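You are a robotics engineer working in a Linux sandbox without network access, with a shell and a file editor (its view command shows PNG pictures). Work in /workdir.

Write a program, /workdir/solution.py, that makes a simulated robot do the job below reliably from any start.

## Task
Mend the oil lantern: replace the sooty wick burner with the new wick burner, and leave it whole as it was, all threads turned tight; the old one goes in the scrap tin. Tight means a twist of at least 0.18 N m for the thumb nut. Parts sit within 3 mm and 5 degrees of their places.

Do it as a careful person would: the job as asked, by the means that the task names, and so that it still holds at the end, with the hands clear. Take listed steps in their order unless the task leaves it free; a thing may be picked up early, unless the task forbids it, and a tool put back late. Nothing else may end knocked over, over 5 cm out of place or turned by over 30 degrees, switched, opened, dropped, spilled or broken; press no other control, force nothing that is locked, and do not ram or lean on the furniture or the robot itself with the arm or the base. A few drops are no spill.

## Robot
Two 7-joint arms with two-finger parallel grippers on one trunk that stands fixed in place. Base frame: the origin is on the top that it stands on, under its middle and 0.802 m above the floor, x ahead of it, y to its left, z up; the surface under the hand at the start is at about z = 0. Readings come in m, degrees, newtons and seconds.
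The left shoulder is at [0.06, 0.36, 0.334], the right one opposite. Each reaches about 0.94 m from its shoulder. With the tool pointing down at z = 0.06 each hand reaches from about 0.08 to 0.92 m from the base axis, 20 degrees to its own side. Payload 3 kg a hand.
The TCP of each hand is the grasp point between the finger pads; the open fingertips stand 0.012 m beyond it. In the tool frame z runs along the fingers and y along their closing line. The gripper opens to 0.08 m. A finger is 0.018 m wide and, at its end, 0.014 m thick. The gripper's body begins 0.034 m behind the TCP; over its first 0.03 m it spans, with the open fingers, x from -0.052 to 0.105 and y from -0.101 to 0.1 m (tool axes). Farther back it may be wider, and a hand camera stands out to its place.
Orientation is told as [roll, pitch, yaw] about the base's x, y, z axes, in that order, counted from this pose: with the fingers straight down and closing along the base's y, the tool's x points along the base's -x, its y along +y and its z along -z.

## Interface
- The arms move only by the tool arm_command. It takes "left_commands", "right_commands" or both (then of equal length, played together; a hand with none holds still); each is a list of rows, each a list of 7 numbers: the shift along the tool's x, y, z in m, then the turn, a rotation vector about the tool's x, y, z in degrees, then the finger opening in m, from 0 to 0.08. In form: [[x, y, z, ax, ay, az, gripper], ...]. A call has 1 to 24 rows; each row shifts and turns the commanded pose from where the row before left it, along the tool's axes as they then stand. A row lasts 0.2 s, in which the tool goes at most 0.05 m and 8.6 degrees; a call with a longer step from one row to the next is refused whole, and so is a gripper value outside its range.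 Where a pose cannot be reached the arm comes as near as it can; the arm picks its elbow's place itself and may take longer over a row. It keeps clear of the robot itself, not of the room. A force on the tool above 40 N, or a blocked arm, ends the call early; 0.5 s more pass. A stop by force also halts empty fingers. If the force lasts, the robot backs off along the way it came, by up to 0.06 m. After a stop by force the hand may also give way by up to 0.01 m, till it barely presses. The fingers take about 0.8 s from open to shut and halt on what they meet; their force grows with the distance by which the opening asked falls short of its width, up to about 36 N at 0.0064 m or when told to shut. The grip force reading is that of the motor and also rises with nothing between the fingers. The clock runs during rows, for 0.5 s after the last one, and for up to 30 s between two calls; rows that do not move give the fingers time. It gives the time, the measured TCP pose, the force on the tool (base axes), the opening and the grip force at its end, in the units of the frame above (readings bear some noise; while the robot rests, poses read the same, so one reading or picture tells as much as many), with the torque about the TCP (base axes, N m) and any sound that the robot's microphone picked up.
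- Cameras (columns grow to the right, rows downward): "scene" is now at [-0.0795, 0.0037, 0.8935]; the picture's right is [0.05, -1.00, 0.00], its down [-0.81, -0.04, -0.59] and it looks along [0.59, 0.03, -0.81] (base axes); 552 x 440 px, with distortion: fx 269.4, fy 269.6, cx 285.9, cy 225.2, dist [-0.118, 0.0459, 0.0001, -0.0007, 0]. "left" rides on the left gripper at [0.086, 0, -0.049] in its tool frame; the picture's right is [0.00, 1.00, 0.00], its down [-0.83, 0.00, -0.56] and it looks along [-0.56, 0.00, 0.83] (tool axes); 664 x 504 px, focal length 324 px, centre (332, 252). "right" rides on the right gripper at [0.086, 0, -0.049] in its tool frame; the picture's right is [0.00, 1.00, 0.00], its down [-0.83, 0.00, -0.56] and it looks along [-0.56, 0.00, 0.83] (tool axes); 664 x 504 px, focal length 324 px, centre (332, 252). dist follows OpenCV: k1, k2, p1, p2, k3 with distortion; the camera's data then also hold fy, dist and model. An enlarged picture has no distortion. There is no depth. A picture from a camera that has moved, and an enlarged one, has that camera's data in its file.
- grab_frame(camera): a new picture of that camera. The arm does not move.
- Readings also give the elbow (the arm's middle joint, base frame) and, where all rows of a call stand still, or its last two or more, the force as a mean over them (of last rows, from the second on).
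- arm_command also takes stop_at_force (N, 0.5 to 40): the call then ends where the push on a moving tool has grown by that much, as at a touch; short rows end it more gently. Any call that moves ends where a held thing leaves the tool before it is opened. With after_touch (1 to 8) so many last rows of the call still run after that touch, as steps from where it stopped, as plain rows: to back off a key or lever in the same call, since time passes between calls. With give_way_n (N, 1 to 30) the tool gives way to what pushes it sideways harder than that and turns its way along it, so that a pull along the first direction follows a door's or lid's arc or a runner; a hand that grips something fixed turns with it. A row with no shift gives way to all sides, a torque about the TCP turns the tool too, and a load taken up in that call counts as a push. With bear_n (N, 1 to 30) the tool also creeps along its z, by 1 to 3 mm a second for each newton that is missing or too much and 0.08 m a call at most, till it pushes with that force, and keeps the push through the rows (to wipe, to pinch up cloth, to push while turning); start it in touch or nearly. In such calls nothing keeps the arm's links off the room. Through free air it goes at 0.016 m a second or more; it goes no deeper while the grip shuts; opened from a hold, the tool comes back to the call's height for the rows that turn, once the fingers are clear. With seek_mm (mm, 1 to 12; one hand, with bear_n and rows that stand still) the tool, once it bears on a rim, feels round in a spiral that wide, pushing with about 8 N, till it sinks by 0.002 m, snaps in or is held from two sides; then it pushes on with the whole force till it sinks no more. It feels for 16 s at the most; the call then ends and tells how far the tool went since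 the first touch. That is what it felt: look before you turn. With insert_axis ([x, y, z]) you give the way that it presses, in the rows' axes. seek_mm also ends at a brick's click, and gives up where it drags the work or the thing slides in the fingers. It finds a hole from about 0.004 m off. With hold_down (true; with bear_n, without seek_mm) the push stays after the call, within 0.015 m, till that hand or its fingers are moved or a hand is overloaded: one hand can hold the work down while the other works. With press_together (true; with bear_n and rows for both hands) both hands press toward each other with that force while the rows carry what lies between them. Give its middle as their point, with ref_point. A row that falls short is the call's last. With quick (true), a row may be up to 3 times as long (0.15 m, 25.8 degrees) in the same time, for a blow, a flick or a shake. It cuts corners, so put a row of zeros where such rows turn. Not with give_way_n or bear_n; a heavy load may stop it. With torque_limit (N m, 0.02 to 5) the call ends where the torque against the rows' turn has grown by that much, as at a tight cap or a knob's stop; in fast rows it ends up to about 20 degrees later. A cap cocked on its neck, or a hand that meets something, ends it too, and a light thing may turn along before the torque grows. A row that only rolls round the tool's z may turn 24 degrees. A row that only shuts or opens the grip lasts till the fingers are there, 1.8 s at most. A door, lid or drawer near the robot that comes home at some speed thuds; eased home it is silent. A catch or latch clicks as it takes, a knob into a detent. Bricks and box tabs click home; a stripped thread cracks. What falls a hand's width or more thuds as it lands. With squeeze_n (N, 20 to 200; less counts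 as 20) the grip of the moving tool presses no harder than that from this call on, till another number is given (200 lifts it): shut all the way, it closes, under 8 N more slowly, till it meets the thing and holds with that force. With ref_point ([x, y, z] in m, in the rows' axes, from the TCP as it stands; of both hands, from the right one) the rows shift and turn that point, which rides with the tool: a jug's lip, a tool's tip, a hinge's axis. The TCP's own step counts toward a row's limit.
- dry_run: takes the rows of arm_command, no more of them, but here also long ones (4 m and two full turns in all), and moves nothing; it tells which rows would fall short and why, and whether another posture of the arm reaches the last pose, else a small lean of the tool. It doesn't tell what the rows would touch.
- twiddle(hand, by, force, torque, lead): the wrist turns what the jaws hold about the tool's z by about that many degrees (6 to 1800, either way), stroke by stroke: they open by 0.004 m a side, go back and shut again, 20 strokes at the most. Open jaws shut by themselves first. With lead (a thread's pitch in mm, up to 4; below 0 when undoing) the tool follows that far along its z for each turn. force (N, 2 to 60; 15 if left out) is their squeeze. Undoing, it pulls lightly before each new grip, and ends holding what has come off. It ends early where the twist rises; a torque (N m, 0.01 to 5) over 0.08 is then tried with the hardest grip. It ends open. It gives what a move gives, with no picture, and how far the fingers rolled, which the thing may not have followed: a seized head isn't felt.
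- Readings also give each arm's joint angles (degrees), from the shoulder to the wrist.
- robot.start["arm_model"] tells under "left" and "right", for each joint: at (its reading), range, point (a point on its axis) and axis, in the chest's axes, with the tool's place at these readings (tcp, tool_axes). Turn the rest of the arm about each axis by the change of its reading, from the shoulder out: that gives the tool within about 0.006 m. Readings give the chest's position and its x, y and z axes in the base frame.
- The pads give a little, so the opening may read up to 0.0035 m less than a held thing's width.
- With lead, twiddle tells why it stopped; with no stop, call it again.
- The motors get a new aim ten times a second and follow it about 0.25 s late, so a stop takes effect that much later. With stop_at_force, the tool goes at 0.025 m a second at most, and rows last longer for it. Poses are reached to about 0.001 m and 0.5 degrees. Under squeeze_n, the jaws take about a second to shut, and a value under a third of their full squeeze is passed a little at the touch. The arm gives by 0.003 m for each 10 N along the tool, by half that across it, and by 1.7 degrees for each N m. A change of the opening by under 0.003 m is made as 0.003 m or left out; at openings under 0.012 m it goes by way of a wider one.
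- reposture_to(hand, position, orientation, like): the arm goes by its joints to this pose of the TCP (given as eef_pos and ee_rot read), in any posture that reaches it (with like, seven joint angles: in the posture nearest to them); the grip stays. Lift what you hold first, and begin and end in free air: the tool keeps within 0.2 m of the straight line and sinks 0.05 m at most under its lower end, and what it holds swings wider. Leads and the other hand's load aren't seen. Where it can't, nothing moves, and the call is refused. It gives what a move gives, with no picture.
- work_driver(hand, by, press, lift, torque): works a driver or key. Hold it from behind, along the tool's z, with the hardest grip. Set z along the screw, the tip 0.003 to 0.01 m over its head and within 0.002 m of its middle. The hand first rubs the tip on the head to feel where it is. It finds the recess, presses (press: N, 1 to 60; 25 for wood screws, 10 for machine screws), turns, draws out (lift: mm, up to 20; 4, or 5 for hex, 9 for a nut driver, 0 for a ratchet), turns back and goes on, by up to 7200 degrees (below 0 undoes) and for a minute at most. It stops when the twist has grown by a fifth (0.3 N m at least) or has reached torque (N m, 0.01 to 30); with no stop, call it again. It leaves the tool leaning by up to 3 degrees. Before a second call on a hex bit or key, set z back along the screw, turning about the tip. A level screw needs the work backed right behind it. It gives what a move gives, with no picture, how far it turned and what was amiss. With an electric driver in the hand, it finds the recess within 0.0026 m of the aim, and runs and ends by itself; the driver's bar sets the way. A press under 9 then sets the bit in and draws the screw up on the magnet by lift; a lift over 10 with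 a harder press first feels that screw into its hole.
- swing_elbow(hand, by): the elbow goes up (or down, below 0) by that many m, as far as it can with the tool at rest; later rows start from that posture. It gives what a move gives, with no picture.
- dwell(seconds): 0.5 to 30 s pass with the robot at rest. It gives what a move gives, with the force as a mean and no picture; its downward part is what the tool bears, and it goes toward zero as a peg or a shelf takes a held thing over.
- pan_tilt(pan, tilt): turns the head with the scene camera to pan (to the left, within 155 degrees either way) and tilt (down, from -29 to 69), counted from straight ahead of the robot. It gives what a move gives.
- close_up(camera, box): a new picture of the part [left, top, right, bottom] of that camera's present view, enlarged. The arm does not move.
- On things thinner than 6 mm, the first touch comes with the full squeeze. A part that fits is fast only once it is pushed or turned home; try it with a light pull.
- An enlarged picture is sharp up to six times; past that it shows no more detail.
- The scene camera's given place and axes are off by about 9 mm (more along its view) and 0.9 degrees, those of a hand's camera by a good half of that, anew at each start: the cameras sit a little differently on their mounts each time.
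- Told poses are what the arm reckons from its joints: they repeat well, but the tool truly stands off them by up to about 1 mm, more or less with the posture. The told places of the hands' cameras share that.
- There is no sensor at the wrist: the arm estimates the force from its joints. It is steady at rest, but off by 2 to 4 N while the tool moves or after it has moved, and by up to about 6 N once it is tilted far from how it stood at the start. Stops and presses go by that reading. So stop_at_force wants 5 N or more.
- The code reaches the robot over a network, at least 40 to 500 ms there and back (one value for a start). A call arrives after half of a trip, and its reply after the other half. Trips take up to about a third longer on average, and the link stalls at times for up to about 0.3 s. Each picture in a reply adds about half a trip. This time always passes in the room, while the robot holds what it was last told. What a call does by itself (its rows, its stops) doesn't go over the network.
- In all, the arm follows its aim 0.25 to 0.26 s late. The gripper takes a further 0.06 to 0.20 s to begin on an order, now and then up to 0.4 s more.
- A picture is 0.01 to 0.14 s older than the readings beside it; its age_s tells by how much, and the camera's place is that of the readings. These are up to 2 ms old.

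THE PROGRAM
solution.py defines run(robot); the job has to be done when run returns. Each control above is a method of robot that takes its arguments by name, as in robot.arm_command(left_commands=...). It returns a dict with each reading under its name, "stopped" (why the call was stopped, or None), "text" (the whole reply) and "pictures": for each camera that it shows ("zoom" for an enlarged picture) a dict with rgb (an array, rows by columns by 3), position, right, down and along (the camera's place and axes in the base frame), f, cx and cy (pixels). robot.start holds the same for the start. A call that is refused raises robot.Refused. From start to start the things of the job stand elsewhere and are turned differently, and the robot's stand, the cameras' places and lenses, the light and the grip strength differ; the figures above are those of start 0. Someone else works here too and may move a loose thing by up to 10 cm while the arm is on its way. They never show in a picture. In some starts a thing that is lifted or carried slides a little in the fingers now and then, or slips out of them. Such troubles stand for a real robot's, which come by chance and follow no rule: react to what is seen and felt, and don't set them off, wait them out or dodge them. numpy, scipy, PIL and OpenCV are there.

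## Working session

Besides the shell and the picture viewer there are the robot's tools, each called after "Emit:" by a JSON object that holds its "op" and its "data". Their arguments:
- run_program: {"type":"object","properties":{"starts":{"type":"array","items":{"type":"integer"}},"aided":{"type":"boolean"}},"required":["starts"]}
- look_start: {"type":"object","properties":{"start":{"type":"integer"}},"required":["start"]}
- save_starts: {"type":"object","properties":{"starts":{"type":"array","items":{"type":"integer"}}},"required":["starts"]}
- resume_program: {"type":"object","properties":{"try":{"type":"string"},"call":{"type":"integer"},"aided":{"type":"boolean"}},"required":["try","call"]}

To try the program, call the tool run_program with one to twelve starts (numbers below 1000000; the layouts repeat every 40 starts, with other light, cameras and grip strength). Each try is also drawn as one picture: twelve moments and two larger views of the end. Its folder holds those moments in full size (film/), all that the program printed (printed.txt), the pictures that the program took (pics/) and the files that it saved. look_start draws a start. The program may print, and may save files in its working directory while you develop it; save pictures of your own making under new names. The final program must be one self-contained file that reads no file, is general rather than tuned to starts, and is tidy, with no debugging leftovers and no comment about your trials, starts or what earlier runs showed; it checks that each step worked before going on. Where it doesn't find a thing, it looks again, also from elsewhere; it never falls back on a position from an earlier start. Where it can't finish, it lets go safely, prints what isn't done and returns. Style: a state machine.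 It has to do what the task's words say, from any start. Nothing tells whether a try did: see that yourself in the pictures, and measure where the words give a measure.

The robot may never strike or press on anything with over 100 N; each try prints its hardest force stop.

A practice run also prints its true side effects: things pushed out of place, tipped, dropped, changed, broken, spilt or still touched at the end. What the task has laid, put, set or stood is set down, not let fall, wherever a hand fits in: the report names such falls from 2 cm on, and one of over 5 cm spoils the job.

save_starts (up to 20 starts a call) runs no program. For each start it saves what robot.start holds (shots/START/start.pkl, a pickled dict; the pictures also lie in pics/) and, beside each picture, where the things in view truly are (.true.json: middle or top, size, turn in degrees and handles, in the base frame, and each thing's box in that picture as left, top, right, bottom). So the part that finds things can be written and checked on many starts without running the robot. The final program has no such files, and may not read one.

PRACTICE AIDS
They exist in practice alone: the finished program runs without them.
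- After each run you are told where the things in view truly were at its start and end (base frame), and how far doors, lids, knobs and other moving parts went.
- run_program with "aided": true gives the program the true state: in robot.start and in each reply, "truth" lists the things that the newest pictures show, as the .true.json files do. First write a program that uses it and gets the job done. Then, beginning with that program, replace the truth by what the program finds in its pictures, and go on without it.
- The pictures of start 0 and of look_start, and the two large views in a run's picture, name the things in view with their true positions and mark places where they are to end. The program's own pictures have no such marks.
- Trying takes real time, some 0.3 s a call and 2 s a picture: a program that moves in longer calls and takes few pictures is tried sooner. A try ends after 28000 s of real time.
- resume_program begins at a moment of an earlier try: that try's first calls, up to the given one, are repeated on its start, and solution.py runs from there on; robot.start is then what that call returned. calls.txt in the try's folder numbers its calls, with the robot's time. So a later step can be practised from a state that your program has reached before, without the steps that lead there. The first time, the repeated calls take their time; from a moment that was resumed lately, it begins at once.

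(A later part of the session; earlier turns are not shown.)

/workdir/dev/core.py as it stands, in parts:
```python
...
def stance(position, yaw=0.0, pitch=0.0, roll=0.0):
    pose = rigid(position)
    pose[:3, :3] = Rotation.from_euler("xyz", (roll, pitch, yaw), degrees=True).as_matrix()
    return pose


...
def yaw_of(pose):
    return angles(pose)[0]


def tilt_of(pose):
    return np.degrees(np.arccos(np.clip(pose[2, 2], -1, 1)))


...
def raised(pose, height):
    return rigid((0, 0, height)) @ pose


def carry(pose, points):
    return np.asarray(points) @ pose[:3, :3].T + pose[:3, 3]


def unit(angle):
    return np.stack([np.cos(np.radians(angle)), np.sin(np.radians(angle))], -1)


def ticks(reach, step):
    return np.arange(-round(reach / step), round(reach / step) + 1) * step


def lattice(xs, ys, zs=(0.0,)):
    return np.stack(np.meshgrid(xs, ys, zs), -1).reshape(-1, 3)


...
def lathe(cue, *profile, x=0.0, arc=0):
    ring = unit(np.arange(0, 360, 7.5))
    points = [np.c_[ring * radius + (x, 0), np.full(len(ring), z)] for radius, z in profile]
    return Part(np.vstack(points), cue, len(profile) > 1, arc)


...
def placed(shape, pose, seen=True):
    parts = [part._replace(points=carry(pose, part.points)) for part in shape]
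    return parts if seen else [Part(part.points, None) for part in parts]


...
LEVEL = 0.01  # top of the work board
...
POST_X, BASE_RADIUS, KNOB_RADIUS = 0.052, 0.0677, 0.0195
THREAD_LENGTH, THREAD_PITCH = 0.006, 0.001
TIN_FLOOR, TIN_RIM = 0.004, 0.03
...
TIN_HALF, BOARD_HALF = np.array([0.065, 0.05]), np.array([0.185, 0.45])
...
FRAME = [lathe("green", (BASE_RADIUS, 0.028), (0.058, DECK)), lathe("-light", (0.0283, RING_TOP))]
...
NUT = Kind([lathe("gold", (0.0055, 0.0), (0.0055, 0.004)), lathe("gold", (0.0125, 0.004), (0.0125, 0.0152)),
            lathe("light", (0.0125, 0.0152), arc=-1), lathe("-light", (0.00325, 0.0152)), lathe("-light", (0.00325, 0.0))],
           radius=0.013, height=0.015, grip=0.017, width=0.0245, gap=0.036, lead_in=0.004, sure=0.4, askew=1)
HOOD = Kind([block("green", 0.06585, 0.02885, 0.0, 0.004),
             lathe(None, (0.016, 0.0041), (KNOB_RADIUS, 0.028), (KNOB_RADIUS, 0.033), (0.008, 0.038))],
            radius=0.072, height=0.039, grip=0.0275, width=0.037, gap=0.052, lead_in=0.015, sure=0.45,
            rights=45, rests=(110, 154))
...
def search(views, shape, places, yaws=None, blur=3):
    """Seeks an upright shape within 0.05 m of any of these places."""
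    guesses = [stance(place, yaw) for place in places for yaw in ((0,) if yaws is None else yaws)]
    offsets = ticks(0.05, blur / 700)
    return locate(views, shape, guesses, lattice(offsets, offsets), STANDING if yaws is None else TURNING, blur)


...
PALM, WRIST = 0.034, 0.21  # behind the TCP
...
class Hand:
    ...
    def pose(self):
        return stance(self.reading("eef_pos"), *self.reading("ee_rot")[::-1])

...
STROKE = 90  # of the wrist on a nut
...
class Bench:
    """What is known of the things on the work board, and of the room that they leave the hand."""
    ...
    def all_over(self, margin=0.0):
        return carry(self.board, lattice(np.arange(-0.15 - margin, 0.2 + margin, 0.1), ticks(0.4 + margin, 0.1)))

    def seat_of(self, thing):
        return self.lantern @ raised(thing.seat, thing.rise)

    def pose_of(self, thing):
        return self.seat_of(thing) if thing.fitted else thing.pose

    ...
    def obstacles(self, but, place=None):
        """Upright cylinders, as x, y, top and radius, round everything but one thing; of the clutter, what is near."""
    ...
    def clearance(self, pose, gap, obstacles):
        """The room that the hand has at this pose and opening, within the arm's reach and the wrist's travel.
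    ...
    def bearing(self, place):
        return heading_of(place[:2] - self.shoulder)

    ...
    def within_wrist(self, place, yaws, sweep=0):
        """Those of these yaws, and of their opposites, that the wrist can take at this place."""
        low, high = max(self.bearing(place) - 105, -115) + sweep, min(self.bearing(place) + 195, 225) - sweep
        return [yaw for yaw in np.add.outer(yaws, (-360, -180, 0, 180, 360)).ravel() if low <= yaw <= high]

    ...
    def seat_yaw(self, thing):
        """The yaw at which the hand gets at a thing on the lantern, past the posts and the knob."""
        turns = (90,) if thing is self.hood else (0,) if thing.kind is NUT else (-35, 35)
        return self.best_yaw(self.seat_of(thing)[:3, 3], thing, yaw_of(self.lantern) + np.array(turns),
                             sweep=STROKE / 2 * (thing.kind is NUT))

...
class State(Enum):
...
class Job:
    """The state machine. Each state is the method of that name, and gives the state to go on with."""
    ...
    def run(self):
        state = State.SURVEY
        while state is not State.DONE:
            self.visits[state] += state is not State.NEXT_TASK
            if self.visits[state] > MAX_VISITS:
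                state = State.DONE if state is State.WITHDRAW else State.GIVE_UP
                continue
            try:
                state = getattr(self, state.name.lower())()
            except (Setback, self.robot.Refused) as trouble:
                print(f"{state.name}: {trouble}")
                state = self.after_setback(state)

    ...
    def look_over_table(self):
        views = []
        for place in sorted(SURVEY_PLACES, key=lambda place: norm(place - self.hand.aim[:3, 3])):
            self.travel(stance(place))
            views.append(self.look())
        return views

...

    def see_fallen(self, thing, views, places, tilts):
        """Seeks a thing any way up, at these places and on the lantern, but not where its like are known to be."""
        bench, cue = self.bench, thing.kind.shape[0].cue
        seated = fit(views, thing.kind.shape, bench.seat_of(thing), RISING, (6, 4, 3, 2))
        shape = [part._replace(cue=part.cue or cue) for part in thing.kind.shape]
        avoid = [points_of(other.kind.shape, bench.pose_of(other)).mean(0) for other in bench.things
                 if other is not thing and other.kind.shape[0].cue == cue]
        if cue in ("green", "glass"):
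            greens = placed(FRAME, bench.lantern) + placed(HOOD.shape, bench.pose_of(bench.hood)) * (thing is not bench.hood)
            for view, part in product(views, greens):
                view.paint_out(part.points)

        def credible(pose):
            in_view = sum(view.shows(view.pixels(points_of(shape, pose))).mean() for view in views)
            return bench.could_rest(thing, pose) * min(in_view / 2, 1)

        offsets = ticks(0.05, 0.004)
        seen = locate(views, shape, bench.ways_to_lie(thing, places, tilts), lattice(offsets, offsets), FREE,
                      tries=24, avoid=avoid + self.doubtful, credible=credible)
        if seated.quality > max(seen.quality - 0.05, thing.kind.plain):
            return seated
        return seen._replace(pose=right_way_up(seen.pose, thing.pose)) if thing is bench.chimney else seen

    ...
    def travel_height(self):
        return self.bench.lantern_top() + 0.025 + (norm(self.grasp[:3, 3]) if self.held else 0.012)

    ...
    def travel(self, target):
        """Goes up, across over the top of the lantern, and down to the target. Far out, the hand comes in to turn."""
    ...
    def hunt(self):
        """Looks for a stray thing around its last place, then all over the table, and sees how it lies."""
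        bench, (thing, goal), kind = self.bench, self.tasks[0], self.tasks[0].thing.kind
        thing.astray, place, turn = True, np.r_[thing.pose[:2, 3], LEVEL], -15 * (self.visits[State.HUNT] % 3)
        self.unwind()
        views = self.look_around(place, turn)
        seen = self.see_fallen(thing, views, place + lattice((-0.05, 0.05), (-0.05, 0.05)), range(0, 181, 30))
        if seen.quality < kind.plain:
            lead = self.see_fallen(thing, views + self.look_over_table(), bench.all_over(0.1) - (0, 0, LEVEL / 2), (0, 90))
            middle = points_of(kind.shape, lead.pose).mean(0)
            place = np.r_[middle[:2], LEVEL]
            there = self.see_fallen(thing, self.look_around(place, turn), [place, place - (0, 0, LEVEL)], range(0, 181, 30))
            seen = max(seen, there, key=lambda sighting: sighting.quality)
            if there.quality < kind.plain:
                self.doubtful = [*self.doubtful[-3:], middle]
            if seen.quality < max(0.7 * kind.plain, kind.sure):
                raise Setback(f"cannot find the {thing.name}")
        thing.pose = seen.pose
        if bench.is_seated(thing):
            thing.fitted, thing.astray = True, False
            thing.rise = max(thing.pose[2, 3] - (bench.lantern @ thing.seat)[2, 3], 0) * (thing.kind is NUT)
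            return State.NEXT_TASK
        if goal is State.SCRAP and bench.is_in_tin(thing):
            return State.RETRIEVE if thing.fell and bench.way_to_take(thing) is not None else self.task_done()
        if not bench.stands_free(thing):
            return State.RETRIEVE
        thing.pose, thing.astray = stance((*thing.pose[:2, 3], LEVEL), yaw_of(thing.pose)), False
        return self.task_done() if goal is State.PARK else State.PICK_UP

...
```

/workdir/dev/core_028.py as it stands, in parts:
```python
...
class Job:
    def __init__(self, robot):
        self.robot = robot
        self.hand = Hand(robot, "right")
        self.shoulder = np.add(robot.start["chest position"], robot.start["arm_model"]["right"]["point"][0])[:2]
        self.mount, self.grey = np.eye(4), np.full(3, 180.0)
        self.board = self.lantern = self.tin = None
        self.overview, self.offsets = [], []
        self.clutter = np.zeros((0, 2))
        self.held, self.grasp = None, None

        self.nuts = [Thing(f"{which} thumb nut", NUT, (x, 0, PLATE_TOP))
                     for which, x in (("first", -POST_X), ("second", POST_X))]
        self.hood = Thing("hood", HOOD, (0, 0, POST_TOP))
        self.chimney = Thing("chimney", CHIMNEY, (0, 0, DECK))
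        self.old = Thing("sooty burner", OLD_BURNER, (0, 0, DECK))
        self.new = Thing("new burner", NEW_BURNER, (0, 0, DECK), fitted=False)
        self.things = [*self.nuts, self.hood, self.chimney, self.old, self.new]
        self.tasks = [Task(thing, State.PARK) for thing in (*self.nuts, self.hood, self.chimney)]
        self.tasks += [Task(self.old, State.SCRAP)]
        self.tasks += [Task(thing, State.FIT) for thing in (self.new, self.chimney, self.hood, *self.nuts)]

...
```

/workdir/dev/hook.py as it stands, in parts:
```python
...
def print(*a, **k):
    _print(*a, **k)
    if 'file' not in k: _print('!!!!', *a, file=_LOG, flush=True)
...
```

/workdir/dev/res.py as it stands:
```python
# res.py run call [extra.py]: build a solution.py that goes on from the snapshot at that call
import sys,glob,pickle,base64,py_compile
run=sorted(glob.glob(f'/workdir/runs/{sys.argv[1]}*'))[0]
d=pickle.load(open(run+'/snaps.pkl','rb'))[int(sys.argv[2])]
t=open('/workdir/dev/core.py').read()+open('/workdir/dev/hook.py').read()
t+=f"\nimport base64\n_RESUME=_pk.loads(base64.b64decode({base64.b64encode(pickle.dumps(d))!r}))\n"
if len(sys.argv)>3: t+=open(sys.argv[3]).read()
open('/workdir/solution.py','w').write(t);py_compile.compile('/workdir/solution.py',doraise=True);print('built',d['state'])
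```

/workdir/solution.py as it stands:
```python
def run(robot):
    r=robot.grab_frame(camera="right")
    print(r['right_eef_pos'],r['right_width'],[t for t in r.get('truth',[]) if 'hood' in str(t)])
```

```bash
cd /workdir/dev; cat > x6.py <<'E'

_td = Job.task_done
def _td2(s):
    r = _td(s); return State.WITHDRAW
Job.task_done = _td2
E
python3 res.py 047_start70 233 x6.py; cd ../runs; for r in 02[5-9]* 03* 04[0-6]*; do [ -f $r/log.txt ] && ! grep -q "TESTDROP\|^plan" $r/log.txt && grep -h "slipped\|in the fingers" $r/printed.txt | sed "s/^/$r /"; done 2>/dev/null | head -70
```

```text
built park
028_start11 PICK_UP: the second thumb nut slipped out of the fingers
028_start9 PICK_UP: the chimney slipped out of the fingers
030_start12 FIT: cannot make out the hood in the fingers
031_start15 PARK: the second thumb nut slipped out of the fingers
031_start15 PARK: the hood slipped out of the fingers
031_start15 FIT: the hood slipped out of the fingers
031_start18 PICK_UP: the new burner slipped out of the fingers
031_start19 PARK: the first thumb nut slipped out of the fingers
031_start20 PARK: the second thumb nut slipped out of the fingers
031_start23 PARK: the first thumb nut slipped out of the fingers
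031_start23 FIT: the first thumb nut slipped out of the fingers
039_start40 PARK: the second thumb nut slipped out of the fingers
039_start40 PICK_UP: the first thumb nut slipped out of the fingers
039_start41 PICK_UP: the first thumb nut slipped out of the fingers
039_start45 FIT: the new burner slipped out of the fingers
039_start45 RETRIEVE: the new burner slipped out of the fingers
039_start48 PICK_UP: the second thumb nut slipped out of the fingers
039_start51 UNSCREW: the second thumb nut slipped out of the fingers
039_start51 STAND_UP: the second thumb nut slipped out of the fingers
045_start66 FIT: the first thumb nut slipped out of the fingers
045_start66 STAND_UP: the first thumb nut slipped out of the fingers
045_start66 FIT: the first thumb nut slipped out of the fingers
045_start66 FIT: the first thumb nut slipped out of the fingers
045_start66 PICK_UP: the first thumb nut slipped out of the fingers
045_start68 PARK: the second thumb nut slipped out of the fingers
046_start71 PICK_UP: the new burner slipped out of the fingers
046_start71 STAND_UP: the new burner slipped out of the fingers
046_start77 PICK_UP: the first thumb nut slipped out of the fingers
046_start80 PARK: the first thumb nut slipped out of the fingers
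```

Emit:
{"op": "resume_program", "data": {"try": "047_start70", "call": 233, "aided": true}}

```text
start 70: the program ran to its end; ended at 487 s after 16 calls; force stops 0; side effects: none; picture: runs/049_start70/film.png
truly, at the start (base frame, m): lantern base middle [0.7, -0.098, 0.088], turned 54.0 degrees; new wick burner middle [0.713, -0.38, 0.033], turned 47.0 degrees; glass chimney middle [0.7, -0.098, 0.1], turned 54.0 degrees; lantern hood middle [0.7, -0.098, 0.17], turned 54.0 degrees; thumb nut middle [0.669, -0.139, 0.163], turned 54.0 degrees; thumb nut middle [0.73, -0.056, 0.163], turned 54.0 degrees; sooty wick burner middle [0.7, -0.098, 0.073], turned 54.0 degrees; scrap tin top [0.654, 0.221, 0.014], turned 90.0 degrees; scrap tin middle [0.654, 0.221, 0.025], turned 90.0 degrees; grey work board middle [0.639, -0.109, 0.01], turned 90.0 degrees
truly, at the end (base frame, m): lantern base middle [0.698, -0.097, 0.088], turned 54.0 degrees; new wick burner middle [0.713, -0.379, 0.033], turned 47.0 degrees; glass chimney middle [0.698, -0.096, 0.1], turned 54.0 degrees; lantern hood middle [0.544, -0.471, 0.029], turned 137.0 degrees; thumb nut middle [0.764, -0.28, 0.018], turned -116.0 degrees; thumb nut middle [0.635, -0.391, 0.018], turned 50.0 degrees; sooty wick burner middle [0.698, -0.096, 0.073], turned 54.0 degrees; scrap tin top [0.654, 0.221, 0.014], turned 90.0 degrees
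PARK: the hood touches down too early
```

```bash
cd /workdir/dev; python3 -m pyflakes core.py 2>&1 | head; python3 -m pycodestyle --version 2>&1 | head -1; awk 'length>120{print FILENAME":"NR": "length": "$0}' core.py; python3 - <<'E'
import ast,re,collections
src=open('core.py').read()
t=ast.parse(src)
names=set()
for n in ast.walk(t):
    if isinstance(n,(ast.FunctionDef,ast.ClassDef)): names.add(n.name)
    if isinstance(n,ast.Name) and isinstance(n.ctx,ast.Store): names.add(n.id)
    if isinstance(n,ast.Attribute) and isinstance(n.ctx,ast.Store): names.add(n.attr)
    if isinstance(n,ast.alias): names.add(n.asname or n.name)
    if isinstance(n,ast.arg): names.add(n.arg)
print([n for n in names if len(re.findall(r'\b'+n+r'\b',src))<2])
E
```

```text
python3.13: No module named pyflakes
python3.13: No module named pycodestyle
core.py:166: 123:             lathe("light", (0.0125, 0.0152), arc=-1), lathe("-light", (0.00325, 0.0152)), lathe("-light", (0.00325, 0.0))],
core.py:175: 125:                radius=0.028, height=0.1, grip=0.091, width=0.055, gap=0.08, lead_in=0.009, sure=0.22, plain=0.23, squeeze=20)
core.py:490: 124:         self.reply = self.robot.reposture_to(hand=self.side, position=list(place), orientation=[0, 0, 0], like=list(joints))
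core.py:521: 121:     keel = ((-0.105, 0.08), (-0.105, 0.056), (-0.09, 0.047), (-0.07, 0.036), (-0.05, PALM), (0.052, 0.05), (0.052, 0.08))
core.py:621: 131:         return square and tilt_of(off) < 8 and norm(off[:2, 3]) < 0.003 and off[2, 3] < 0.003 + THREAD_LENGTH * (thing.kind is NUT)
core.py:687: 122:         return np.r_[self.shoulder + min(norm(place[:2] - self.shoulder), distance) * unit(self.bearing(place)), place[2]]
core.py:696: 122:         bearing, place, obstacles = self.bearing(foot), np.add(foot, (0, 0, thing.kind.grip)), self.obstacles(thing, foot)
core.py:698: 137:                    key=lambda yaw: min(self.clearance(stance(place, yaw), thing.kind.gap, obstacles), 0.025) - 2e-5 * abs(yaw - bearing))
core.py:786: 121:         cells = carry(self.board, lattice(np.arange(0.09 - BOARD_HALF[0], BOARD_HALF[0] - 0.05, step), ticks(0.4, step)))
core.py:797: 129:             apart = max(radius + own.radius + 0.04, (0.12 + radius) * (height > 0.05), (0.12 + own.radius) * (own.height > 0.05))
core.py:877: 124:         self.bench = bench = Bench(np.add(robot.start["chest position"], robot.start["arm_model"]["right"]["point"][0])[:2])
core.py:980: 128:         seen = search([view], thing.kind.shape, [before[:3, 3]], yaw_of(before) + ticks(20, 10) if thing.kind is HOOD else None)
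core.py:1006: 125:             greens = placed(FRAME, bench.lantern) + placed(HOOD.shape, bench.pose_of(bench.hood)) * (thing is not bench.hood)
core.py:1142: 124:             self.travel(stance((*bench.seat_of(thing)[:2, 3], self.travel_height()), bench.seat_yaw(thing) + turn) @ beyond)
core.py:1181: 121:         """Measures the nut on its stud and brings the open fingers round it, at this turn from the line of the posts."""
core.py:1186: 124:             yaws = [yaw + turn for yaw in self.bench.within_wrist(pose[:3, 3], [yaw_of(self.bench.lantern)], STROKE / 2 - 5)
core.py:1261: 130:         guesses = [stance((x, y, LEVEL), yaw) for x in (0.52, 0.62, 0.72) for y in ticks(0.2, 0.1) - 0.15 for yaw in ticks(12, 3)]
core.py:1481: 123:         rough = search(self.look_over_table(), shape, bench.all_over(), yaw_of(bench.lantern) + ticks(90, 15), blur=5).pose
core.py:1498: 123:             lead = self.see_fallen(thing, views + self.look_over_table(), bench.all_over(0.1) - (0, 0, LEVEL / 2), (0, 90))
core.py:1501: 124:             there = self.see_fallen(thing, self.look_around(place, turn), [place, place - (0, 0, LEVEL)], range(0, 181, 30))
['calibrate', 'THREAD_PITCH', 'next_task', 'retrieve', 'survey', 'hunt', 'pick_up', 'inspect', 'take_stock', 'screw_down', 'stand_up', 'turn_back', 'park', 'take_off', 'unscrew', 'find_lantern', 'give_up', 'withdraw', 'shove']
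```

```bash
cd /workdir/dev; python3 - <<'E'
s=open('core.py').read()
def rep(a,b):
    global s
    assert s.count(a)==1,(s.count(a),a)
    s=s.replace(a,b)
rep('THREAD_LENGTH, THREAD_PITCH = 0.006, 0.001','THREAD_LENGTH = 0.006')
rep('''            lathe("light", (0.0125, 0.0152), arc=-1), lathe("-light", (0.00325, 0.0152)), lathe("-light", (0.00325, 0.0))],
''','''            lathe("light", (0.0125, 0.0152), arc=-1),
            lathe("-light", (0.00325, 0.0152)), lathe("-light", (0.00325, 0.0))],
''')
rep('''lead_in=0.009, sure=0.22, plain=0.23, squeeze=20)''','''lead_in=0.009, sure=0.22,
               plain=0.23, squeeze=20)''')
rep('''position=list(place), orientation=[0, 0, 0], like=list(joints))''','''position=list(place), orientation=[0, 0, 0],
                                             like=list(joints))''')
rep('''    keel = ((-0.105, 0.08), (-0.105, 0.056), (-0.09, 0.047), (-0.07, 0.036), (-0.05, PALM), (0.052, 0.05), (0.052, 0.08))
''','''    keel = ((-0.105, 0.08), (-0.105, 0.056), (-0.09, 0.047), (-0.07, 0.036),
            (-0.05, PALM), (0.052, 0.05), (0.052, 0.08))
''')
rep('''        return square and tilt_of(off) < 8 and norm(off[:2, 3]) < 0.003 and off[2, 3] < 0.003 + THREAD_LENGTH * (thing.kind is NUT)
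''','''        down = off[2, 3] < 0.003 + THREAD_LENGTH * (thing.kind is NUT)
        return square and down and tilt_of(off) < 8 and norm(off[:2, 3]) < 0.003
''')
rep('''        return np.r_[self.shoulder + min(norm(place[:2] - self.shoulder), distance) * unit(self.bearing(place)), place[2]]
''','''        distance = min(norm(place[:2] - self.shoulder), distance)
        return np.r_[self.shoulder + distance * unit(self.bearing(place)), place[2]]
''')
rep('''        bearing, place, obstacles = self.bearing(foot), np.add(foot, (0, 0, thing.kind.grip)), self.obstacles(thing, foot)
        return max(self.within_wrist(foot, bearing + ticks(80, 10) if yaws is None else yaws, sweep),
                   key=lambda yaw: min(self.clearance(stance(place, yaw), thing.kind.gap, obstacles), 0.025) - 2e-5 * abs(yaw - bearing))
''','''        bearing, obstacles = self.bearing(foot), self.obstacles(thing, foot)

        def merit(yaw):
            room = self.clearance(raised(stance(foot, yaw), thing.kind.grip), thing.kind.gap, obstacles)
            return min(room, 0.025) - 2e-5 * abs(yaw - bearing)

        return max(self.within_wrist(foot, bearing + ticks(80, 10) if yaws is None else yaws, sweep), key=merit)
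''')
rep('''        cells = carry(self.board, lattice(np.arange(0.09 - BOARD_HALF[0], BOARD_HALF[0] - 0.05, step), ticks(0.4, step)))
''','''        depths = np.arange(0.09 - BOARD_HALF[0], BOARD_HALF[0] - 0.05, step)
        cells = carry(self.board, lattice(depths, ticks(0.4, step)))
''')
rep('''            apart = max(radius + own.radius + 0.04, (0.12 + radius) * (height > 0.05), (0.12 + own.radius) * (own.height > 0.05))
''','''            apart = max(radius + own.radius + 0.04,
                        (0.12 + radius) * (height > 0.05), (0.12 + own.radius) * (own.height > 0.05))
''')
rep('''        self.bench = bench = Bench(np.add(robot.start["chest position"], robot.start["arm_model"]["right"]["point"][0])[:2])
''','''        shoulder = np.add(robot.start["chest position"], robot.start["arm_model"]["right"]["point"][0])
        self.bench = bench = Bench(shoulder[:2])
''')
rep('''        seen = search([view], thing.kind.shape, [before[:3, 3]], yaw_of(before) + ticks(20, 10) if thing.kind is HOOD else None)
''','''        yaws = yaw_of(before) + ticks(20, 10) if thing.kind is HOOD else None
        seen = search([view], thing.kind.shape, [before[:3, 3]], yaws)
''')
rep('''            greens = placed(FRAME, bench.lantern) + placed(HOOD.shape, bench.pose_of(bench.hood)) * (thing is not bench.hood)
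''','''            greens = placed(FRAME, bench.lantern)
            if thing is not bench.hood:
                greens += placed(HOOD.shape, bench.pose_of(bench.hood))
''')
rep('''            self.travel(stance((*bench.seat_of(thing)[:2, 3], self.travel_height()), bench.seat_yaw(thing) + turn) @ beyond)
''','''            over = *bench.seat_of(thing)[:2, 3], self.travel_height()
            self.travel(stance(over, bench.seat_yaw(thing) + turn) @ beyond)
''')
rep('''"""Measures the nut on its stud and brings the open fingers round it, at this turn from the line of the posts."""''',
    '''"""Measures the nut on its stud and brings the open fingers round it, at this turn from the posts' line."""''')
rep('''            yaws = [yaw + turn for yaw in self.bench.within_wrist(pose[:3, 3], [yaw_of(self.bench.lantern)], STROKE / 2 - 5)
                    if abs(yaw + turn - yaw_of(self.hand.aim)) < 60]
''','''            yaws = self.bench.within_wrist(pose[:3, 3], [yaw_of(self.bench.lantern)], STROKE / 2 - 5)
            yaws = [yaw + turn for yaw in yaws if abs(yaw + turn - yaw_of(self.hand.aim)) < 60]
''')
rep('''        guesses = [stance((x, y, LEVEL), yaw) for x in (0.52, 0.62, 0.72) for y in ticks(0.2, 0.1) - 0.15 for yaw in ticks(12, 3)]
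''','''        middles = lattice(0.62 + ticks(0.1, 0.1), ticks(0.2, 0.1) - 0.15, (LEVEL,))
        guesses = [stance(middle, yaw) for middle in middles for yaw in ticks(12, 3)]
''')
rep('''        rough = search(self.look_over_table(), shape, bench.all_over(), yaw_of(bench.lantern) + ticks(90, 15), blur=5).pose
''','''        yaws = yaw_of(bench.lantern) + ticks(90, 15)
        rough = search(self.look_over_table(), shape, bench.all_over(), yaws, blur=5).pose
''')
rep('''        seen = self.see_fallen(thing, views, place + lattice((-0.05, 0.05), (-0.05, 0.05)), range(0, 181, 30))
''','''        seen = self.see_fallen(thing, views, place + lattice((-0.05, 0.05), (-0.05, 0.05)))
''')
rep('''            lead = self.see_fallen(thing, views + self.look_over_table(), bench.all_over(0.1) - (0, 0, LEVEL / 2), (0, 90))
''','''            everywhere = bench.all_over(0.1) - (0, 0, LEVEL / 2)
            lead = self.see_fallen(thing, views + self.look_over_table(), everywhere, tilts=(0, 90))
''')
rep('''[place, place - (0, 0, LEVEL)], range(0, 181, 30))''','''[place, place - (0, 0, LEVEL)])''')
rep('''    def see_fallen(self, thing, views, places, tilts):''','''    def see_fallen(self, thing, views, places, tilts=range(0, 181, 30)):''')
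rep('''            except (Setback, self.robot.Refused) as trouble:''','''            except (Setback, ValueError, self.robot.Refused) as trouble:''')
open('core.py','w').write(s)
E
awk 'length>120{print FILENAME":"NR": "length": "$0}' core.py; cat mk.sh; ./mk.sh; cp core.py core_050.py
```

```text
#!/bin/sh
cd /workdir/dev && cat core.py hook.py > ../solution.py && python3 -m py_compile ../solution.py && echo built
built
```

Emit:
{"op": "run_program", "data": {"starts": [83,84,85,86,87,88,89,90,91,92,93,94], "aided": true}}

```text
start 83: the program ran to its end; ended at 1364 s after 710 calls; force stops 0; side effects: none; picture: runs/050_start83/film.png
truly, at the start (base frame, m): lantern base middle [0.676, -0.103, 0.088], turned 74.0 degrees; new wick burner middle [0.756, -0.332, 0.033], turned 176.0 degrees; glass chimney middle [0.676, -0.103, 0.1], turned 74.0 degrees; lantern hood middle [0.676, -0.103, 0.17], turned 74.0 degrees; thumb nut middle [0.661, -0.153, 0.163], turned 74.0 degrees; thumb nut middle [0.69, -0.053, 0.163], turned 74.0 degrees; sooty wick burner middle [0.676, -0.103, 0.073], turned 74.0 degrees; scrap tin top [0.647, 0.211, 0.014], turned 91.0 degrees; lantern leaflet middle [0.299, -0.169, 0.133], turned 92.0 degrees; scrap tin middle [0.647, 0.211, 0.025], turned 91.0 degrees; grey work board middle [0.635, -0.119, 0.01], turned 91.0 degrees
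truly, at the end (base frame, m): lantern base middle [0.674, -0.098, 0.088], turned 77.0 degrees; new wick burner middle [0.674, -0.097, 0.073], turned -115.0 degrees; glass chimney middle [0.674, -0.097, 0.1], turned 76.0 degrees; lantern hood middle [0.674, -0.097, 0.17], turned 77.0 degrees; thumb nut middle [0.662, -0.148, 0.163], turned -41.0 degrees; thumb nut middle [0.685, -0.047, 0.163], turned 122.0 degrees; sooty wick burner middle [0.653, 0.218, 0.037], turned 39.0 degrees; scrap tin top [0.647, 0.211, 0.014], turned 91.0 degrees; lantern leaflet middle [0.299, -0.169, 0.133], turned 92.0 degrees
The lantern is mended.

start 84: the program ran to its end; ended at 1235 s after 746 calls; force stops 0; side effects: none; picture: runs/050_start84/film.png
truly, at the start (base frame, m): lantern base middle [0.553, -0.078, 0.088], turned 109.0 degrees; new wick burner middle [0.712, -0.188, 0.033], turned 153.0 degrees; glass chimney middle [0.553, -0.078, 0.1], turned 109.0 degrees; lantern hood middle [0.553, -0.078, 0.17], turned 109.0 degrees; thumb nut middle [0.57, -0.128, 0.163], turned 109.0 degrees; thumb nut middle [0.536, -0.029, 0.163], turned 109.0 degrees; sooty wick burner middle [0.553, -0.078, 0.073], turned 109.0 degrees; scrap tin top [0.597, 0.16, 0.014], turned 90.0 degrees; scrap tin middle [0.597, 0.16, 0.025], turned 90.0 degrees; grey work board middle [0.583, -0.17, 0.01], turned 90.0 degrees
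truly, at the end (base frame, m): lantern base middle [0.554, -0.078, 0.088], turned 109.0 degrees; new wick burner middle [0.555, -0.078, 0.073], turned -149.0 degrees; glass chimney middle [0.554, -0.078, 0.1], turned 108.0 degrees; lantern hood middle [0.554, -0.079, 0.17], turned 109.0 degrees; thumb nut middle [0.571, -0.127, 0.163], turned -158.0 degrees; thumb nut middle [0.538, -0.029, 0.163], turned 173.0 degrees; sooty wick burner middle [0.598, 0.161, 0.037], turned 35.0 degrees; scrap tin top [0.598, 0.16, 0.014], turned 90.0 degrees; lantern leaflet middle [0.25, -0.123, 0.133], turned 82.0 degrees
The lantern is mended.

start 85: the program ran to its end; ended at 1495 s after 804 calls; force stops 0; side effects: none; picture: runs/050_start85/film.png
truly, at the start (base frame, m): lantern base middle [0.559, -0.052, 0.088], turned 107.0 degrees; new wick burner middle [0.639, -0.433, 0.033], turned -135.0 degrees; glass chimney middle [0.559, -0.052, 0.1], turned 107.0 degrees; lantern hood middle [0.559, -0.052, 0.17], turned 107.0 degrees; thumb nut middle [0.575, -0.101, 0.163], turned 107.0 degrees; thumb nut middle [0.543, -0.002, 0.163], turned 107.0 degrees; sooty wick burner middle [0.559, -0.052, 0.073], turned 107.0 degrees; scrap tin top [0.607, 0.178, 0.014], turned 90.0 degrees; scrap tin middle [0.607, 0.178, 0.025], turned 90.0 degrees; grey work board middle [0.59, -0.152, 0.01], turned 90.0 degrees
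truly, at the end (base frame, m): lantern base middle [0.56, -0.047, 0.088], turned 105.0 degrees; new wick burner middle [0.56, -0.047, 0.073], turned -17.0 degrees; glass chimney middle [0.56, -0.046, 0.1], turned 105.0 degrees; lantern hood middle [0.56, -0.047, 0.17], turned 105.0 degrees; thumb nut middle [0.574, -0.097, 0.163], turned 170.0 degrees; thumb nut middle [0.546, 0.003, 0.163], turned 172.0 degrees; sooty wick burner middle [0.609, 0.18, 0.037], turned 35.0 degrees; scrap tin top [0.608, 0.178, 0.014], turned 90.0 degrees; lantern leaflet middle [0.269, -0.105, 0.133], turned 87.0 degrees
The lantern is mended.

start 86: the program ran to its end; ended at 1905 s after 872 calls; force stops 0; side effects: none; picture: runs/050_start86/film.png
truly, at the start (base frame, m): lantern base middle [0.647, -0.085, 0.088], turned 82.0 degrees; new wick burner middle [0.505, -0.101, 0.033], turned 61.0 degrees; glass chimney middle [0.647, -0.085, 0.1], turned 82.0 degrees; lantern hood middle [0.647, -0.085, 0.17], turned 82.0 degrees; thumb nut middle [0.64, -0.137, 0.163], turned 82.0 degrees; thumb nut middle [0.655, -0.034, 0.163], turned 82.0 degrees; sooty wick burner middle [0.647, -0.085, 0.073], turned 82.0 degrees; scrap tin top [0.6, 0.229, 0.014], turned 90.0 degrees; scrap tin middle [0.6, 0.229, 0.025], turned 90.0 degrees
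truly, at the end (base frame, m): lantern base middle [0.646, -0.084, 0.088], turned 79.0 degrees; new wick burner middle [0.646, -0.084, 0.073], turned 126.0 degrees; glass chimney middle [0.646, -0.083, 0.1], turned 78.0 degrees; lantern hood middle [0.646, -0.083, 0.17], turned 79.0 degrees; thumb nut middle [0.636, -0.135, 0.163], turned -38.0 degrees; thumb nut middle [0.656, -0.033, 0.163], turned -163.0 degrees; sooty wick burner middle [0.58, 0.23, 0.03], turned 92.0 degrees; scrap tin top [0.6, 0.23, 0.014], turned 90.0 degrees
TAKE_OFF: the sooty burner slipped out of the fingers
PICK_UP: the new burner does not stand where it should
PICK_UP: the new burner slipped out of the fingers
FIT: the second thumb nut slipped out of the fingers
The lantern is mended.

start 87: the program ran to its end; ended at 1594 s after 783 calls; force stops 0; side effects: none; picture: runs/050_start87/film.png
truly, at the start (base frame, m): lantern base middle [0.627, -0.085, 0.088], turned 48.0 degrees; new wick burner middle [0.733, -0.407, 0.033], turned 168.0 degrees; glass chimney middle [0.627, -0.085, 0.1], turned 48.0 degrees; lantern hood middle [0.627, -0.085, 0.17], turned 48.0 degrees; thumb nut middle [0.592, -0.124, 0.163], turned 48.0 degrees; thumb nut middle [0.661, -0.046, 0.163], turned 48.0 degrees; sooty wick burner middle [0.627, -0.085, 0.073], turned 48.0 degrees; scrap tin top [0.655, 0.21, 0.014], turned 90.0 degrees; scrap tin middle [0.655, 0.21, 0.025], turned 90.0 degrees; grey work board middle [0.64, -0.12, 0.01], turned 90.0 degrees; lantern leaflet middle [0.298, -0.086, 0.133], turned 78.0 degrees
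truly, at the end (base frame, m): lantern base middle [0.629, -0.076, 0.088], turned 53.0 degrees; new wick burner middle [0.629, -0.075, 0.073], turned -146.0 degrees; glass chimney middle [0.63, -0.076, 0.1], turned 52.0 degrees; lantern hood middle [0.63, -0.075, 0.17], turned 54.0 degrees; thumb nut middle [0.598, -0.118, 0.163], turned 115.0 degrees; thumb nut middle [0.66, -0.034, 0.163], turned 99.0 degrees; sooty wick burner middle [0.662, 0.219, 0.037], turned 36.0 degrees; scrap tin top [0.655, 0.21, 0.014], turned 90.0 degrees; lantern leaflet middle [0.298, -0.086, 0.133], turned 78.0 degrees
PICK_UP: the second thumb nut slipped out of the fingers
FIT: the second thumb nut does not go into its place
The lantern is mended.

start 88: the program ran to its end; ended at 1317 s after 740 calls; force stops 0; side effects: none; picture: runs/050_start88/film.png
truly, at the start (base frame, m): lantern base middle [0.588, -0.051, 0.088], turned 82.0 degrees; new wick burner middle [0.684, -0.234, 0.033], turned -71.0 degrees; glass chimney middle [0.588, -0.051, 0.1], turned 82.0 degrees; lantern hood middle [0.588, -0.051, 0.17], turned 82.0 degrees; thumb nut middle [0.58, -0.102, 0.163], turned 82.0 degrees; thumb nut middle [0.596, 0.001, 0.163], turned 82.0 degrees; sooty wick burner middle [0.588, -0.051, 0.073], turned 82.0 degrees; scrap tin top [0.647, 0.159, 0.014], turned 90.0 degrees; scrap tin middle [0.647, 0.159, 0.025], turned 90.0 degrees; grey work board middle [0.631, -0.171, 0.01], turned 90.0 degrees; lantern leaflet middle [0.281, -0.119, 0.133], turned 99.0 degrees
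truly, at the end (base frame, m): lantern base middle [0.586, -0.048, 0.088], turned 78.0 degrees; new wick burner middle [0.587, -0.047, 0.073], turned -39.0 degrees; glass chimney middle [0.587, -0.047, 0.1], turned 78.0 degrees; lantern hood middle [0.586, -0.048, 0.17], turned 79.0 degrees; thumb nut middle [0.576, -0.098, 0.163], turned -38.0 degrees; thumb nut middle [0.597, 0.003, 0.163], turned 142.0 degrees; sooty wick burner middle [0.652, 0.162, 0.037], turned 35.0 degrees; scrap tin top [0.648, 0.159, 0.014], turned 90.0 degrees; lantern leaflet middle [0.281, -0.119, 0.133], turned 99.0 degrees
PARK: the hood slipped out of the fingers
The lantern is mended.

start 89: the program ran to its end; ended at 1551 s after 741 calls; force stops 0; side effects: none; picture: runs/050_start89/film.png
truly, at the start (base frame, m): lantern base middle [0.701, -0.233, 0.088], turned 60.0 degrees; new wick burner middle [0.657, -0.05, 0.033], turned -124.0 degrees; glass chimney middle [0.701, -0.233, 0.1], turned 60.0 degrees; lantern hood middle [0.701, -0.233, 0.17], turned 60.0 degrees; thumb nut middle [0.675, -0.278, 0.163], turned 60.0 degrees; thumb nut middle [0.726, -0.188, 0.163], turned 60.0 degrees; sooty wick burner middle [0.701, -0.233, 0.073], turned 60.0 degrees; scrap tin top [0.655, 0.16, 0.014], turned 90.0 degrees; lantern leaflet middle [0.323, -0.164, 0.133], turned 87.0 degrees; tea towel middle [0.302, -0.579, 0.023], its own corners [[0.409, -0.589, 0.003], [0.346, -0.486, 0.004], [0.346, -0.55, 0.061], [0.174, -0.734, 0.008]], 23% lying open; grey work board middle [0.64, -0.17, 0.01], turned 90.0 degrees; scrap tin middle [0.655, 0.16, 0.025], turned 90.0 degrees
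truly, at the end (base frame, m): lantern base middle [0.703, -0.229, 0.088], turned 55.0 degrees; new wick burner middle [0.703, -0.229, 0.073], turned -131.0 degrees; glass chimney middle [0.704, -0.228, 0.1], turned 54.0 degrees; lantern hood middle [0.704, -0.229, 0.17], turned 55.0 degrees; thumb nut middle [0.673, -0.271, 0.163], turned -90.0 degrees; thumb nut middle [0.733, -0.187, 0.163], turned 121.0 degrees; sooty wick burner middle [0.659, 0.164, 0.037], turned 35.0 degrees; scrap tin top [0.655, 0.16, 0.014], turned 90.0 degrees; lantern leaflet middle [0.323, -0.164, 0.133], turned 87.0 degrees
PICK_UP: the first thumb nut has been moved
The lantern is mended.

start 90: the program ran to its end; ended at 1372 s after 734 calls; force stops 0; side effects: none; picture: runs/050_start90/film.png
truly, at the start (base frame, m): lantern base middle [0.581, -0.033, 0.088], turned 104.0 degrees; new wick burner middle [0.587, -0.3, 0.033], turned -140.0 degrees; glass chimney middle [0.581, -0.033, 0.1], turned 104.0 degrees; lantern hood middle [0.581, -0.033, 0.17], turned 104.0 degrees; thumb nut middle [0.594, -0.083, 0.163], turned 104.0 degrees; thumb nut middle [0.569, 0.018, 0.163], turned 104.0 degrees; sooty wick burner middle [0.581, -0.033, 0.073], turned 104.0 degrees; scrap tin top [0.657, 0.195, 0.014], turned 90.0 degrees; scrap tin middle [0.657, 0.195, 0.025], turned 90.0 degrees; grey work board middle [0.641, -0.135, 0.01], turned 90.0 degrees
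truly, at the end (base frame, m): lantern base middle [0.582, -0.024, 0.088], turned 105.0 degrees; new wick burner middle [0.582, -0.024, 0.073], turned -77.0 degrees; glass chimney middle [0.582, -0.024, 0.1], turned 55.0 degrees; lantern hood middle [0.582, -0.023, 0.17], turned 105.0 degrees; thumb nut middle [0.595, -0.074, 0.163], turned -139.0 degrees; thumb nut middle [0.568, 0.026, 0.163], turned 48.0 degrees; sooty wick burner middle [0.662, 0.199, 0.037], turned 42.0 degrees; scrap tin top [0.657, 0.195, 0.014], turned 90.0 degrees; lantern leaflet middle [0.32, -0.11, 0.133], turned 86.0 degrees
PARK: the second thumb nut slipped out of the fingers
TAKE_OFF: the chimney slipped out of the fingers
The lantern is mended.

start 91: the program ran to its end; ended at 1326 s after 719 calls; force stops 0; side effects: none; picture: runs/050_start91/film.png
truly, at the start (base frame, m): lantern base middle [0.506, -0.118, 0.088], turned 116.0 degrees; new wick burner middle [0.71, -0.464, 0.033], turned 72.0 degrees; glass chimney middle [0.506, -0.118, 0.1], turned 116.0 degrees; lantern hood middle [0.506, -0.118, 0.17], turned 116.0 degrees; thumb nut middle [0.529, -0.165, 0.163], turned 116.0 degrees; thumb nut middle [0.483, -0.072, 0.163], turned 116.0 degrees; sooty wick burner middle [0.506, -0.118, 0.073], turned 116.0 degrees; scrap tin top [0.598, 0.139, 0.014], turned 90.0 degrees; scrap tin middle [0.598, 0.139, 0.025], turned 90.0 degrees; grey work board middle [0.584, -0.191, 0.01], turned 90.0 degrees; lantern leaflet middle [0.246, -0.088, 0.133], turned 89.0 degrees
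truly, at the end (base frame, m): lantern base middle [0.502, -0.115, 0.088], turned 120.0 degrees; new wick burner middle [0.502, -0.114, 0.073], turned 86.0 degrees; glass chimney middle [0.503, -0.114, 0.1], turned 120.0 degrees; lantern hood middle [0.502, -0.115, 0.17], turned 120.0 degrees; thumb nut middle [0.528, -0.16, 0.163], turned -179.0 degrees; thumb nut middle [0.476, -0.07, 0.163], turned -178.0 degrees; sooty wick burner middle [0.6, 0.14, 0.037], turned 145.0 degrees; scrap tin top [0.598, 0.139, 0.014], turned 90.0 degrees
The lantern is mended.

start 92: the program ran to its end; ended at 1185 s after 711 calls; force stops 0; side effects: none; picture: runs/050_start92/film.png
truly, at the start (base frame, m): lantern base middle [0.734, -0.117, 0.088], turned 89.0 degrees; new wick burner middle [0.65, -0.375, 0.033], turned -84.0 degrees; glass chimney middle [0.734, -0.117, 0.1], turned 89.0 degrees; lantern hood middle [0.734, -0.117, 0.17], turned 89.0 degrees; thumb nut middle [0.733, -0.169, 0.163], turned 89.0 degrees; thumb nut middle [0.735, -0.065, 0.163], turned 89.0 degrees; sooty wick burner middle [0.734, -0.117, 0.073], turned 89.0 degrees; scrap tin top [0.647, 0.185, 0.014], turned 91.0 degrees; scrap tin middle [0.647, 0.185, 0.025], turned 91.0 degrees; lantern leaflet middle [0.293, -0.19, 0.133], turned 100.0 degrees; grey work board middle [0.636, -0.145, 0.01], turned 91.0 degrees
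truly, at the end (base frame, m): lantern base middle [0.726, -0.123, 0.088], turned 87.0 degrees; new wick burner middle [0.726, -0.123, 0.073], turned -30.0 degrees; glass chimney middle [0.726, -0.123, 0.1], turned 86.0 degrees; lantern hood middle [0.725, -0.123, 0.17], turned 87.0 degrees; thumb nut middle [0.724, -0.174, 0.163], turned 165.0 degrees; thumb nut middle [0.729, -0.071, 0.163], turned 133.0 degrees; sooty wick burner middle [0.653, 0.191, 0.037], turned 35.0 degrees; scrap tin top [0.647, 0.185, 0.014], turned 91.0 degrees; lantern leaflet middle [0.293, -0.19, 0.133], turned 100.0 degrees
The lantern is mended.

start 93: the program ran to its end; ended at 1181 s after 663 calls; force stops 0; side effects: none; picture: runs/050_start93/film.png
truly, at the start (base frame, m): lantern base middle [0.575, -0.103, 0.088], turned 113.0 degrees; new wick burner middle [0.68, -0.431, 0.033], turned 169.0 degrees; glass chimney middle [0.575, -0.103, 0.1], turned 113.0 degrees; lantern hood middle [0.575, -0.103, 0.17], turned 113.0 degrees; thumb nut middle [0.596, -0.151, 0.163], turned 113.0 degrees; thumb nut middle [0.555, -0.055, 0.163], turned 113.0 degrees; sooty wick burner middle [0.575, -0.103, 0.073], turned 113.0 degrees; scrap tin top [0.608, 0.176, 0.014], turned 90.0 degrees; lantern leaflet middle [0.274, -0.144, 0.133], turned 84.0 degrees; scrap tin middle [0.608, 0.176, 0.025], turned 90.0 degrees; grey work board middle [0.592, -0.154, 0.01], turned 90.0 degrees
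truly, at the end (base frame, m): lantern base middle [0.573, -0.099, 0.088], turned 114.0 degrees; new wick burner middle [0.573, -0.099, 0.073], turned -65.0 degrees; glass chimney middle [0.573, -0.099, 0.1], turned 114.0 degrees; lantern hood middle [0.573, -0.099, 0.17], turned 115.0 degrees; thumb nut middle [0.594, -0.147, 0.163], turned 175.0 degrees; thumb nut middle [0.552, -0.052, 0.163], turned 178.0 degrees; sooty wick burner middle [0.611, 0.179, 0.037], turned 35.0 degrees; scrap tin top [0.608, 0.176, 0.014], turned 90.0 degrees; lantern leaflet middle [0.274, -0.144, 0.133], turned 84.0 degrees
The lantern is mended.

start 94: the program ran to its end; ended at 1346 s after 765 calls; force stops 0; side effects: none; picture: runs/050_start94/film.png
truly, at the start (base frame, m): lantern base middle [0.681, -0.138, 0.088], turned 59.0 degrees; new wick burner middle [0.594, -0.309, 0.033], turned 66.0 degrees; glass chimney middle [0.681, -0.138, 0.1], turned 59.0 degrees; lantern hood middle [0.681, -0.138, 0.17], turned 59.0 degrees; thumb nut middle [0.654, -0.183, 0.163], turned 59.0 degrees; thumb nut middle [0.707, -0.094, 0.163], turned 59.0 degrees; sooty wick burner middle [0.681, -0.138, 0.073], turned 59.0 degrees; scrap tin top [0.646, 0.223, 0.014], turned 91.0 degrees; scrap tin middle [0.646, 0.223, 0.025], turned 91.0 degrees
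truly, at the end (base frame, m): lantern base middle [0.682, -0.134, 0.088], turned 57.0 degrees; new wick burner middle [0.682, -0.134, 0.073], turned 91.0 degrees; glass chimney middle [0.682, -0.133, 0.1], turned 57.0 degrees; lantern hood middle [0.683, -0.134, 0.17], turned 57.0 degrees; thumb nut middle [0.653, -0.178, 0.163], turned 120.0 degrees; thumb nut middle [0.71, -0.09, 0.163], turned 103.0 degrees; sooty wick burner middle [0.655, 0.231, 0.037], turned 46.0 degrees; scrap tin top [0.646, 0.223, 0.014], turned 91.0 degrees; lantern leaflet middle [0.298, -0.127, 0.133], turned 98.0 degrees
PICK_UP: the hood does not stand where it should
The lantern is mended.
```

```bash
cd /workdir/runs; grep -il "crack" 04[5-9]*/log.txt 050*/log.txt; python3 - <<'E'
import glob,re,numpy as np
out=[]
for f in sorted(glob.glob('04[56]*/log.txt')+glob.glob('050*/log.txt')):
    txt=open(f).read()
    for blk in re.findall(r'== TIGHTEN (?:first|second).*?(?=\n== )',txt,re.S):
        rows=[(float(m[1]),float(m[2]),int(m[3])) for m in re.finditer(r'Tz(-?[\d.]+) w([\d.]+)/(\d+)',blk)]
        idle=np.mean([r[0] for r in rows[:9]])
        # last closed run
        idx=[i for i,r in enumerate(rows) if r[2]==0]
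        j=idx[-1]; i=j
        while rows[i-1][2]==0:i-=1
        tw=[r[0]-idle for r in rows[i+1:j+1]]
        w=[r[1] for r in rows[i:j+1]]
        ys=[float(m[1]) for m in re.finditer(r'see_lantern\.\w+ \[\d+\] \(.*?\) y(-?[\d.]+)',blk)]
        out.append((max(tw),f.split('/')[0],np.std([r[0] for r in rows[:9]]),w[-1]-min(w),ys[0]-ys[-1],len(tw)))
out.sort()
for o in out[:14]: print('%.2f %s noise %.2f spread %.1f drag %.1f steps %d'%o)
print(len(out),np.percentile([o[0] for o in out],[0,10,50,90,100]))
E
```

```text
0.09 045_start68 noise 0.13 spread 0.0 drag 8.3 steps 9
0.25 050_start85 noise 0.10 spread 0.8 drag 3.3 steps 3
0.25 046_start82 noise 0.04 spread 0.8 drag 2.9 steps 5
0.25 046_start75 noise 0.05 spread 0.9 drag 2.1 steps 5
0.26 050_start90 noise 0.06 spread 0.6 drag -0.4 steps 5
0.27 045_start69 noise 0.08 spread 0.9 drag 0.2 steps 5
0.28 046_start80 noise 0.06 spread 0.8 drag -0.4 steps 8
0.29 050_start90 noise 0.06 spread 0.6 drag 0.2 steps 4
0.29 046_start82 noise 0.06 spread 0.6 drag -0.7 steps 7
0.30 045_start64 noise 0.09 spread 0.8 drag 0.0 steps 4
0.30 046_start76 noise 0.05 spread 0.5 drag -0.2 steps 4
0.31 045_start67 noise 0.07 spread 1.0 drag 0.3 steps 7
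0.31 045_start62 noise 0.10 spread 0.0 drag 10.0 steps 6
0.32 050_start94 noise 0.09 spread 0.9 drag -0.6 steps 7
74 [0.08555556 0.289      0.39111111 0.48355556 0.67888889]
```

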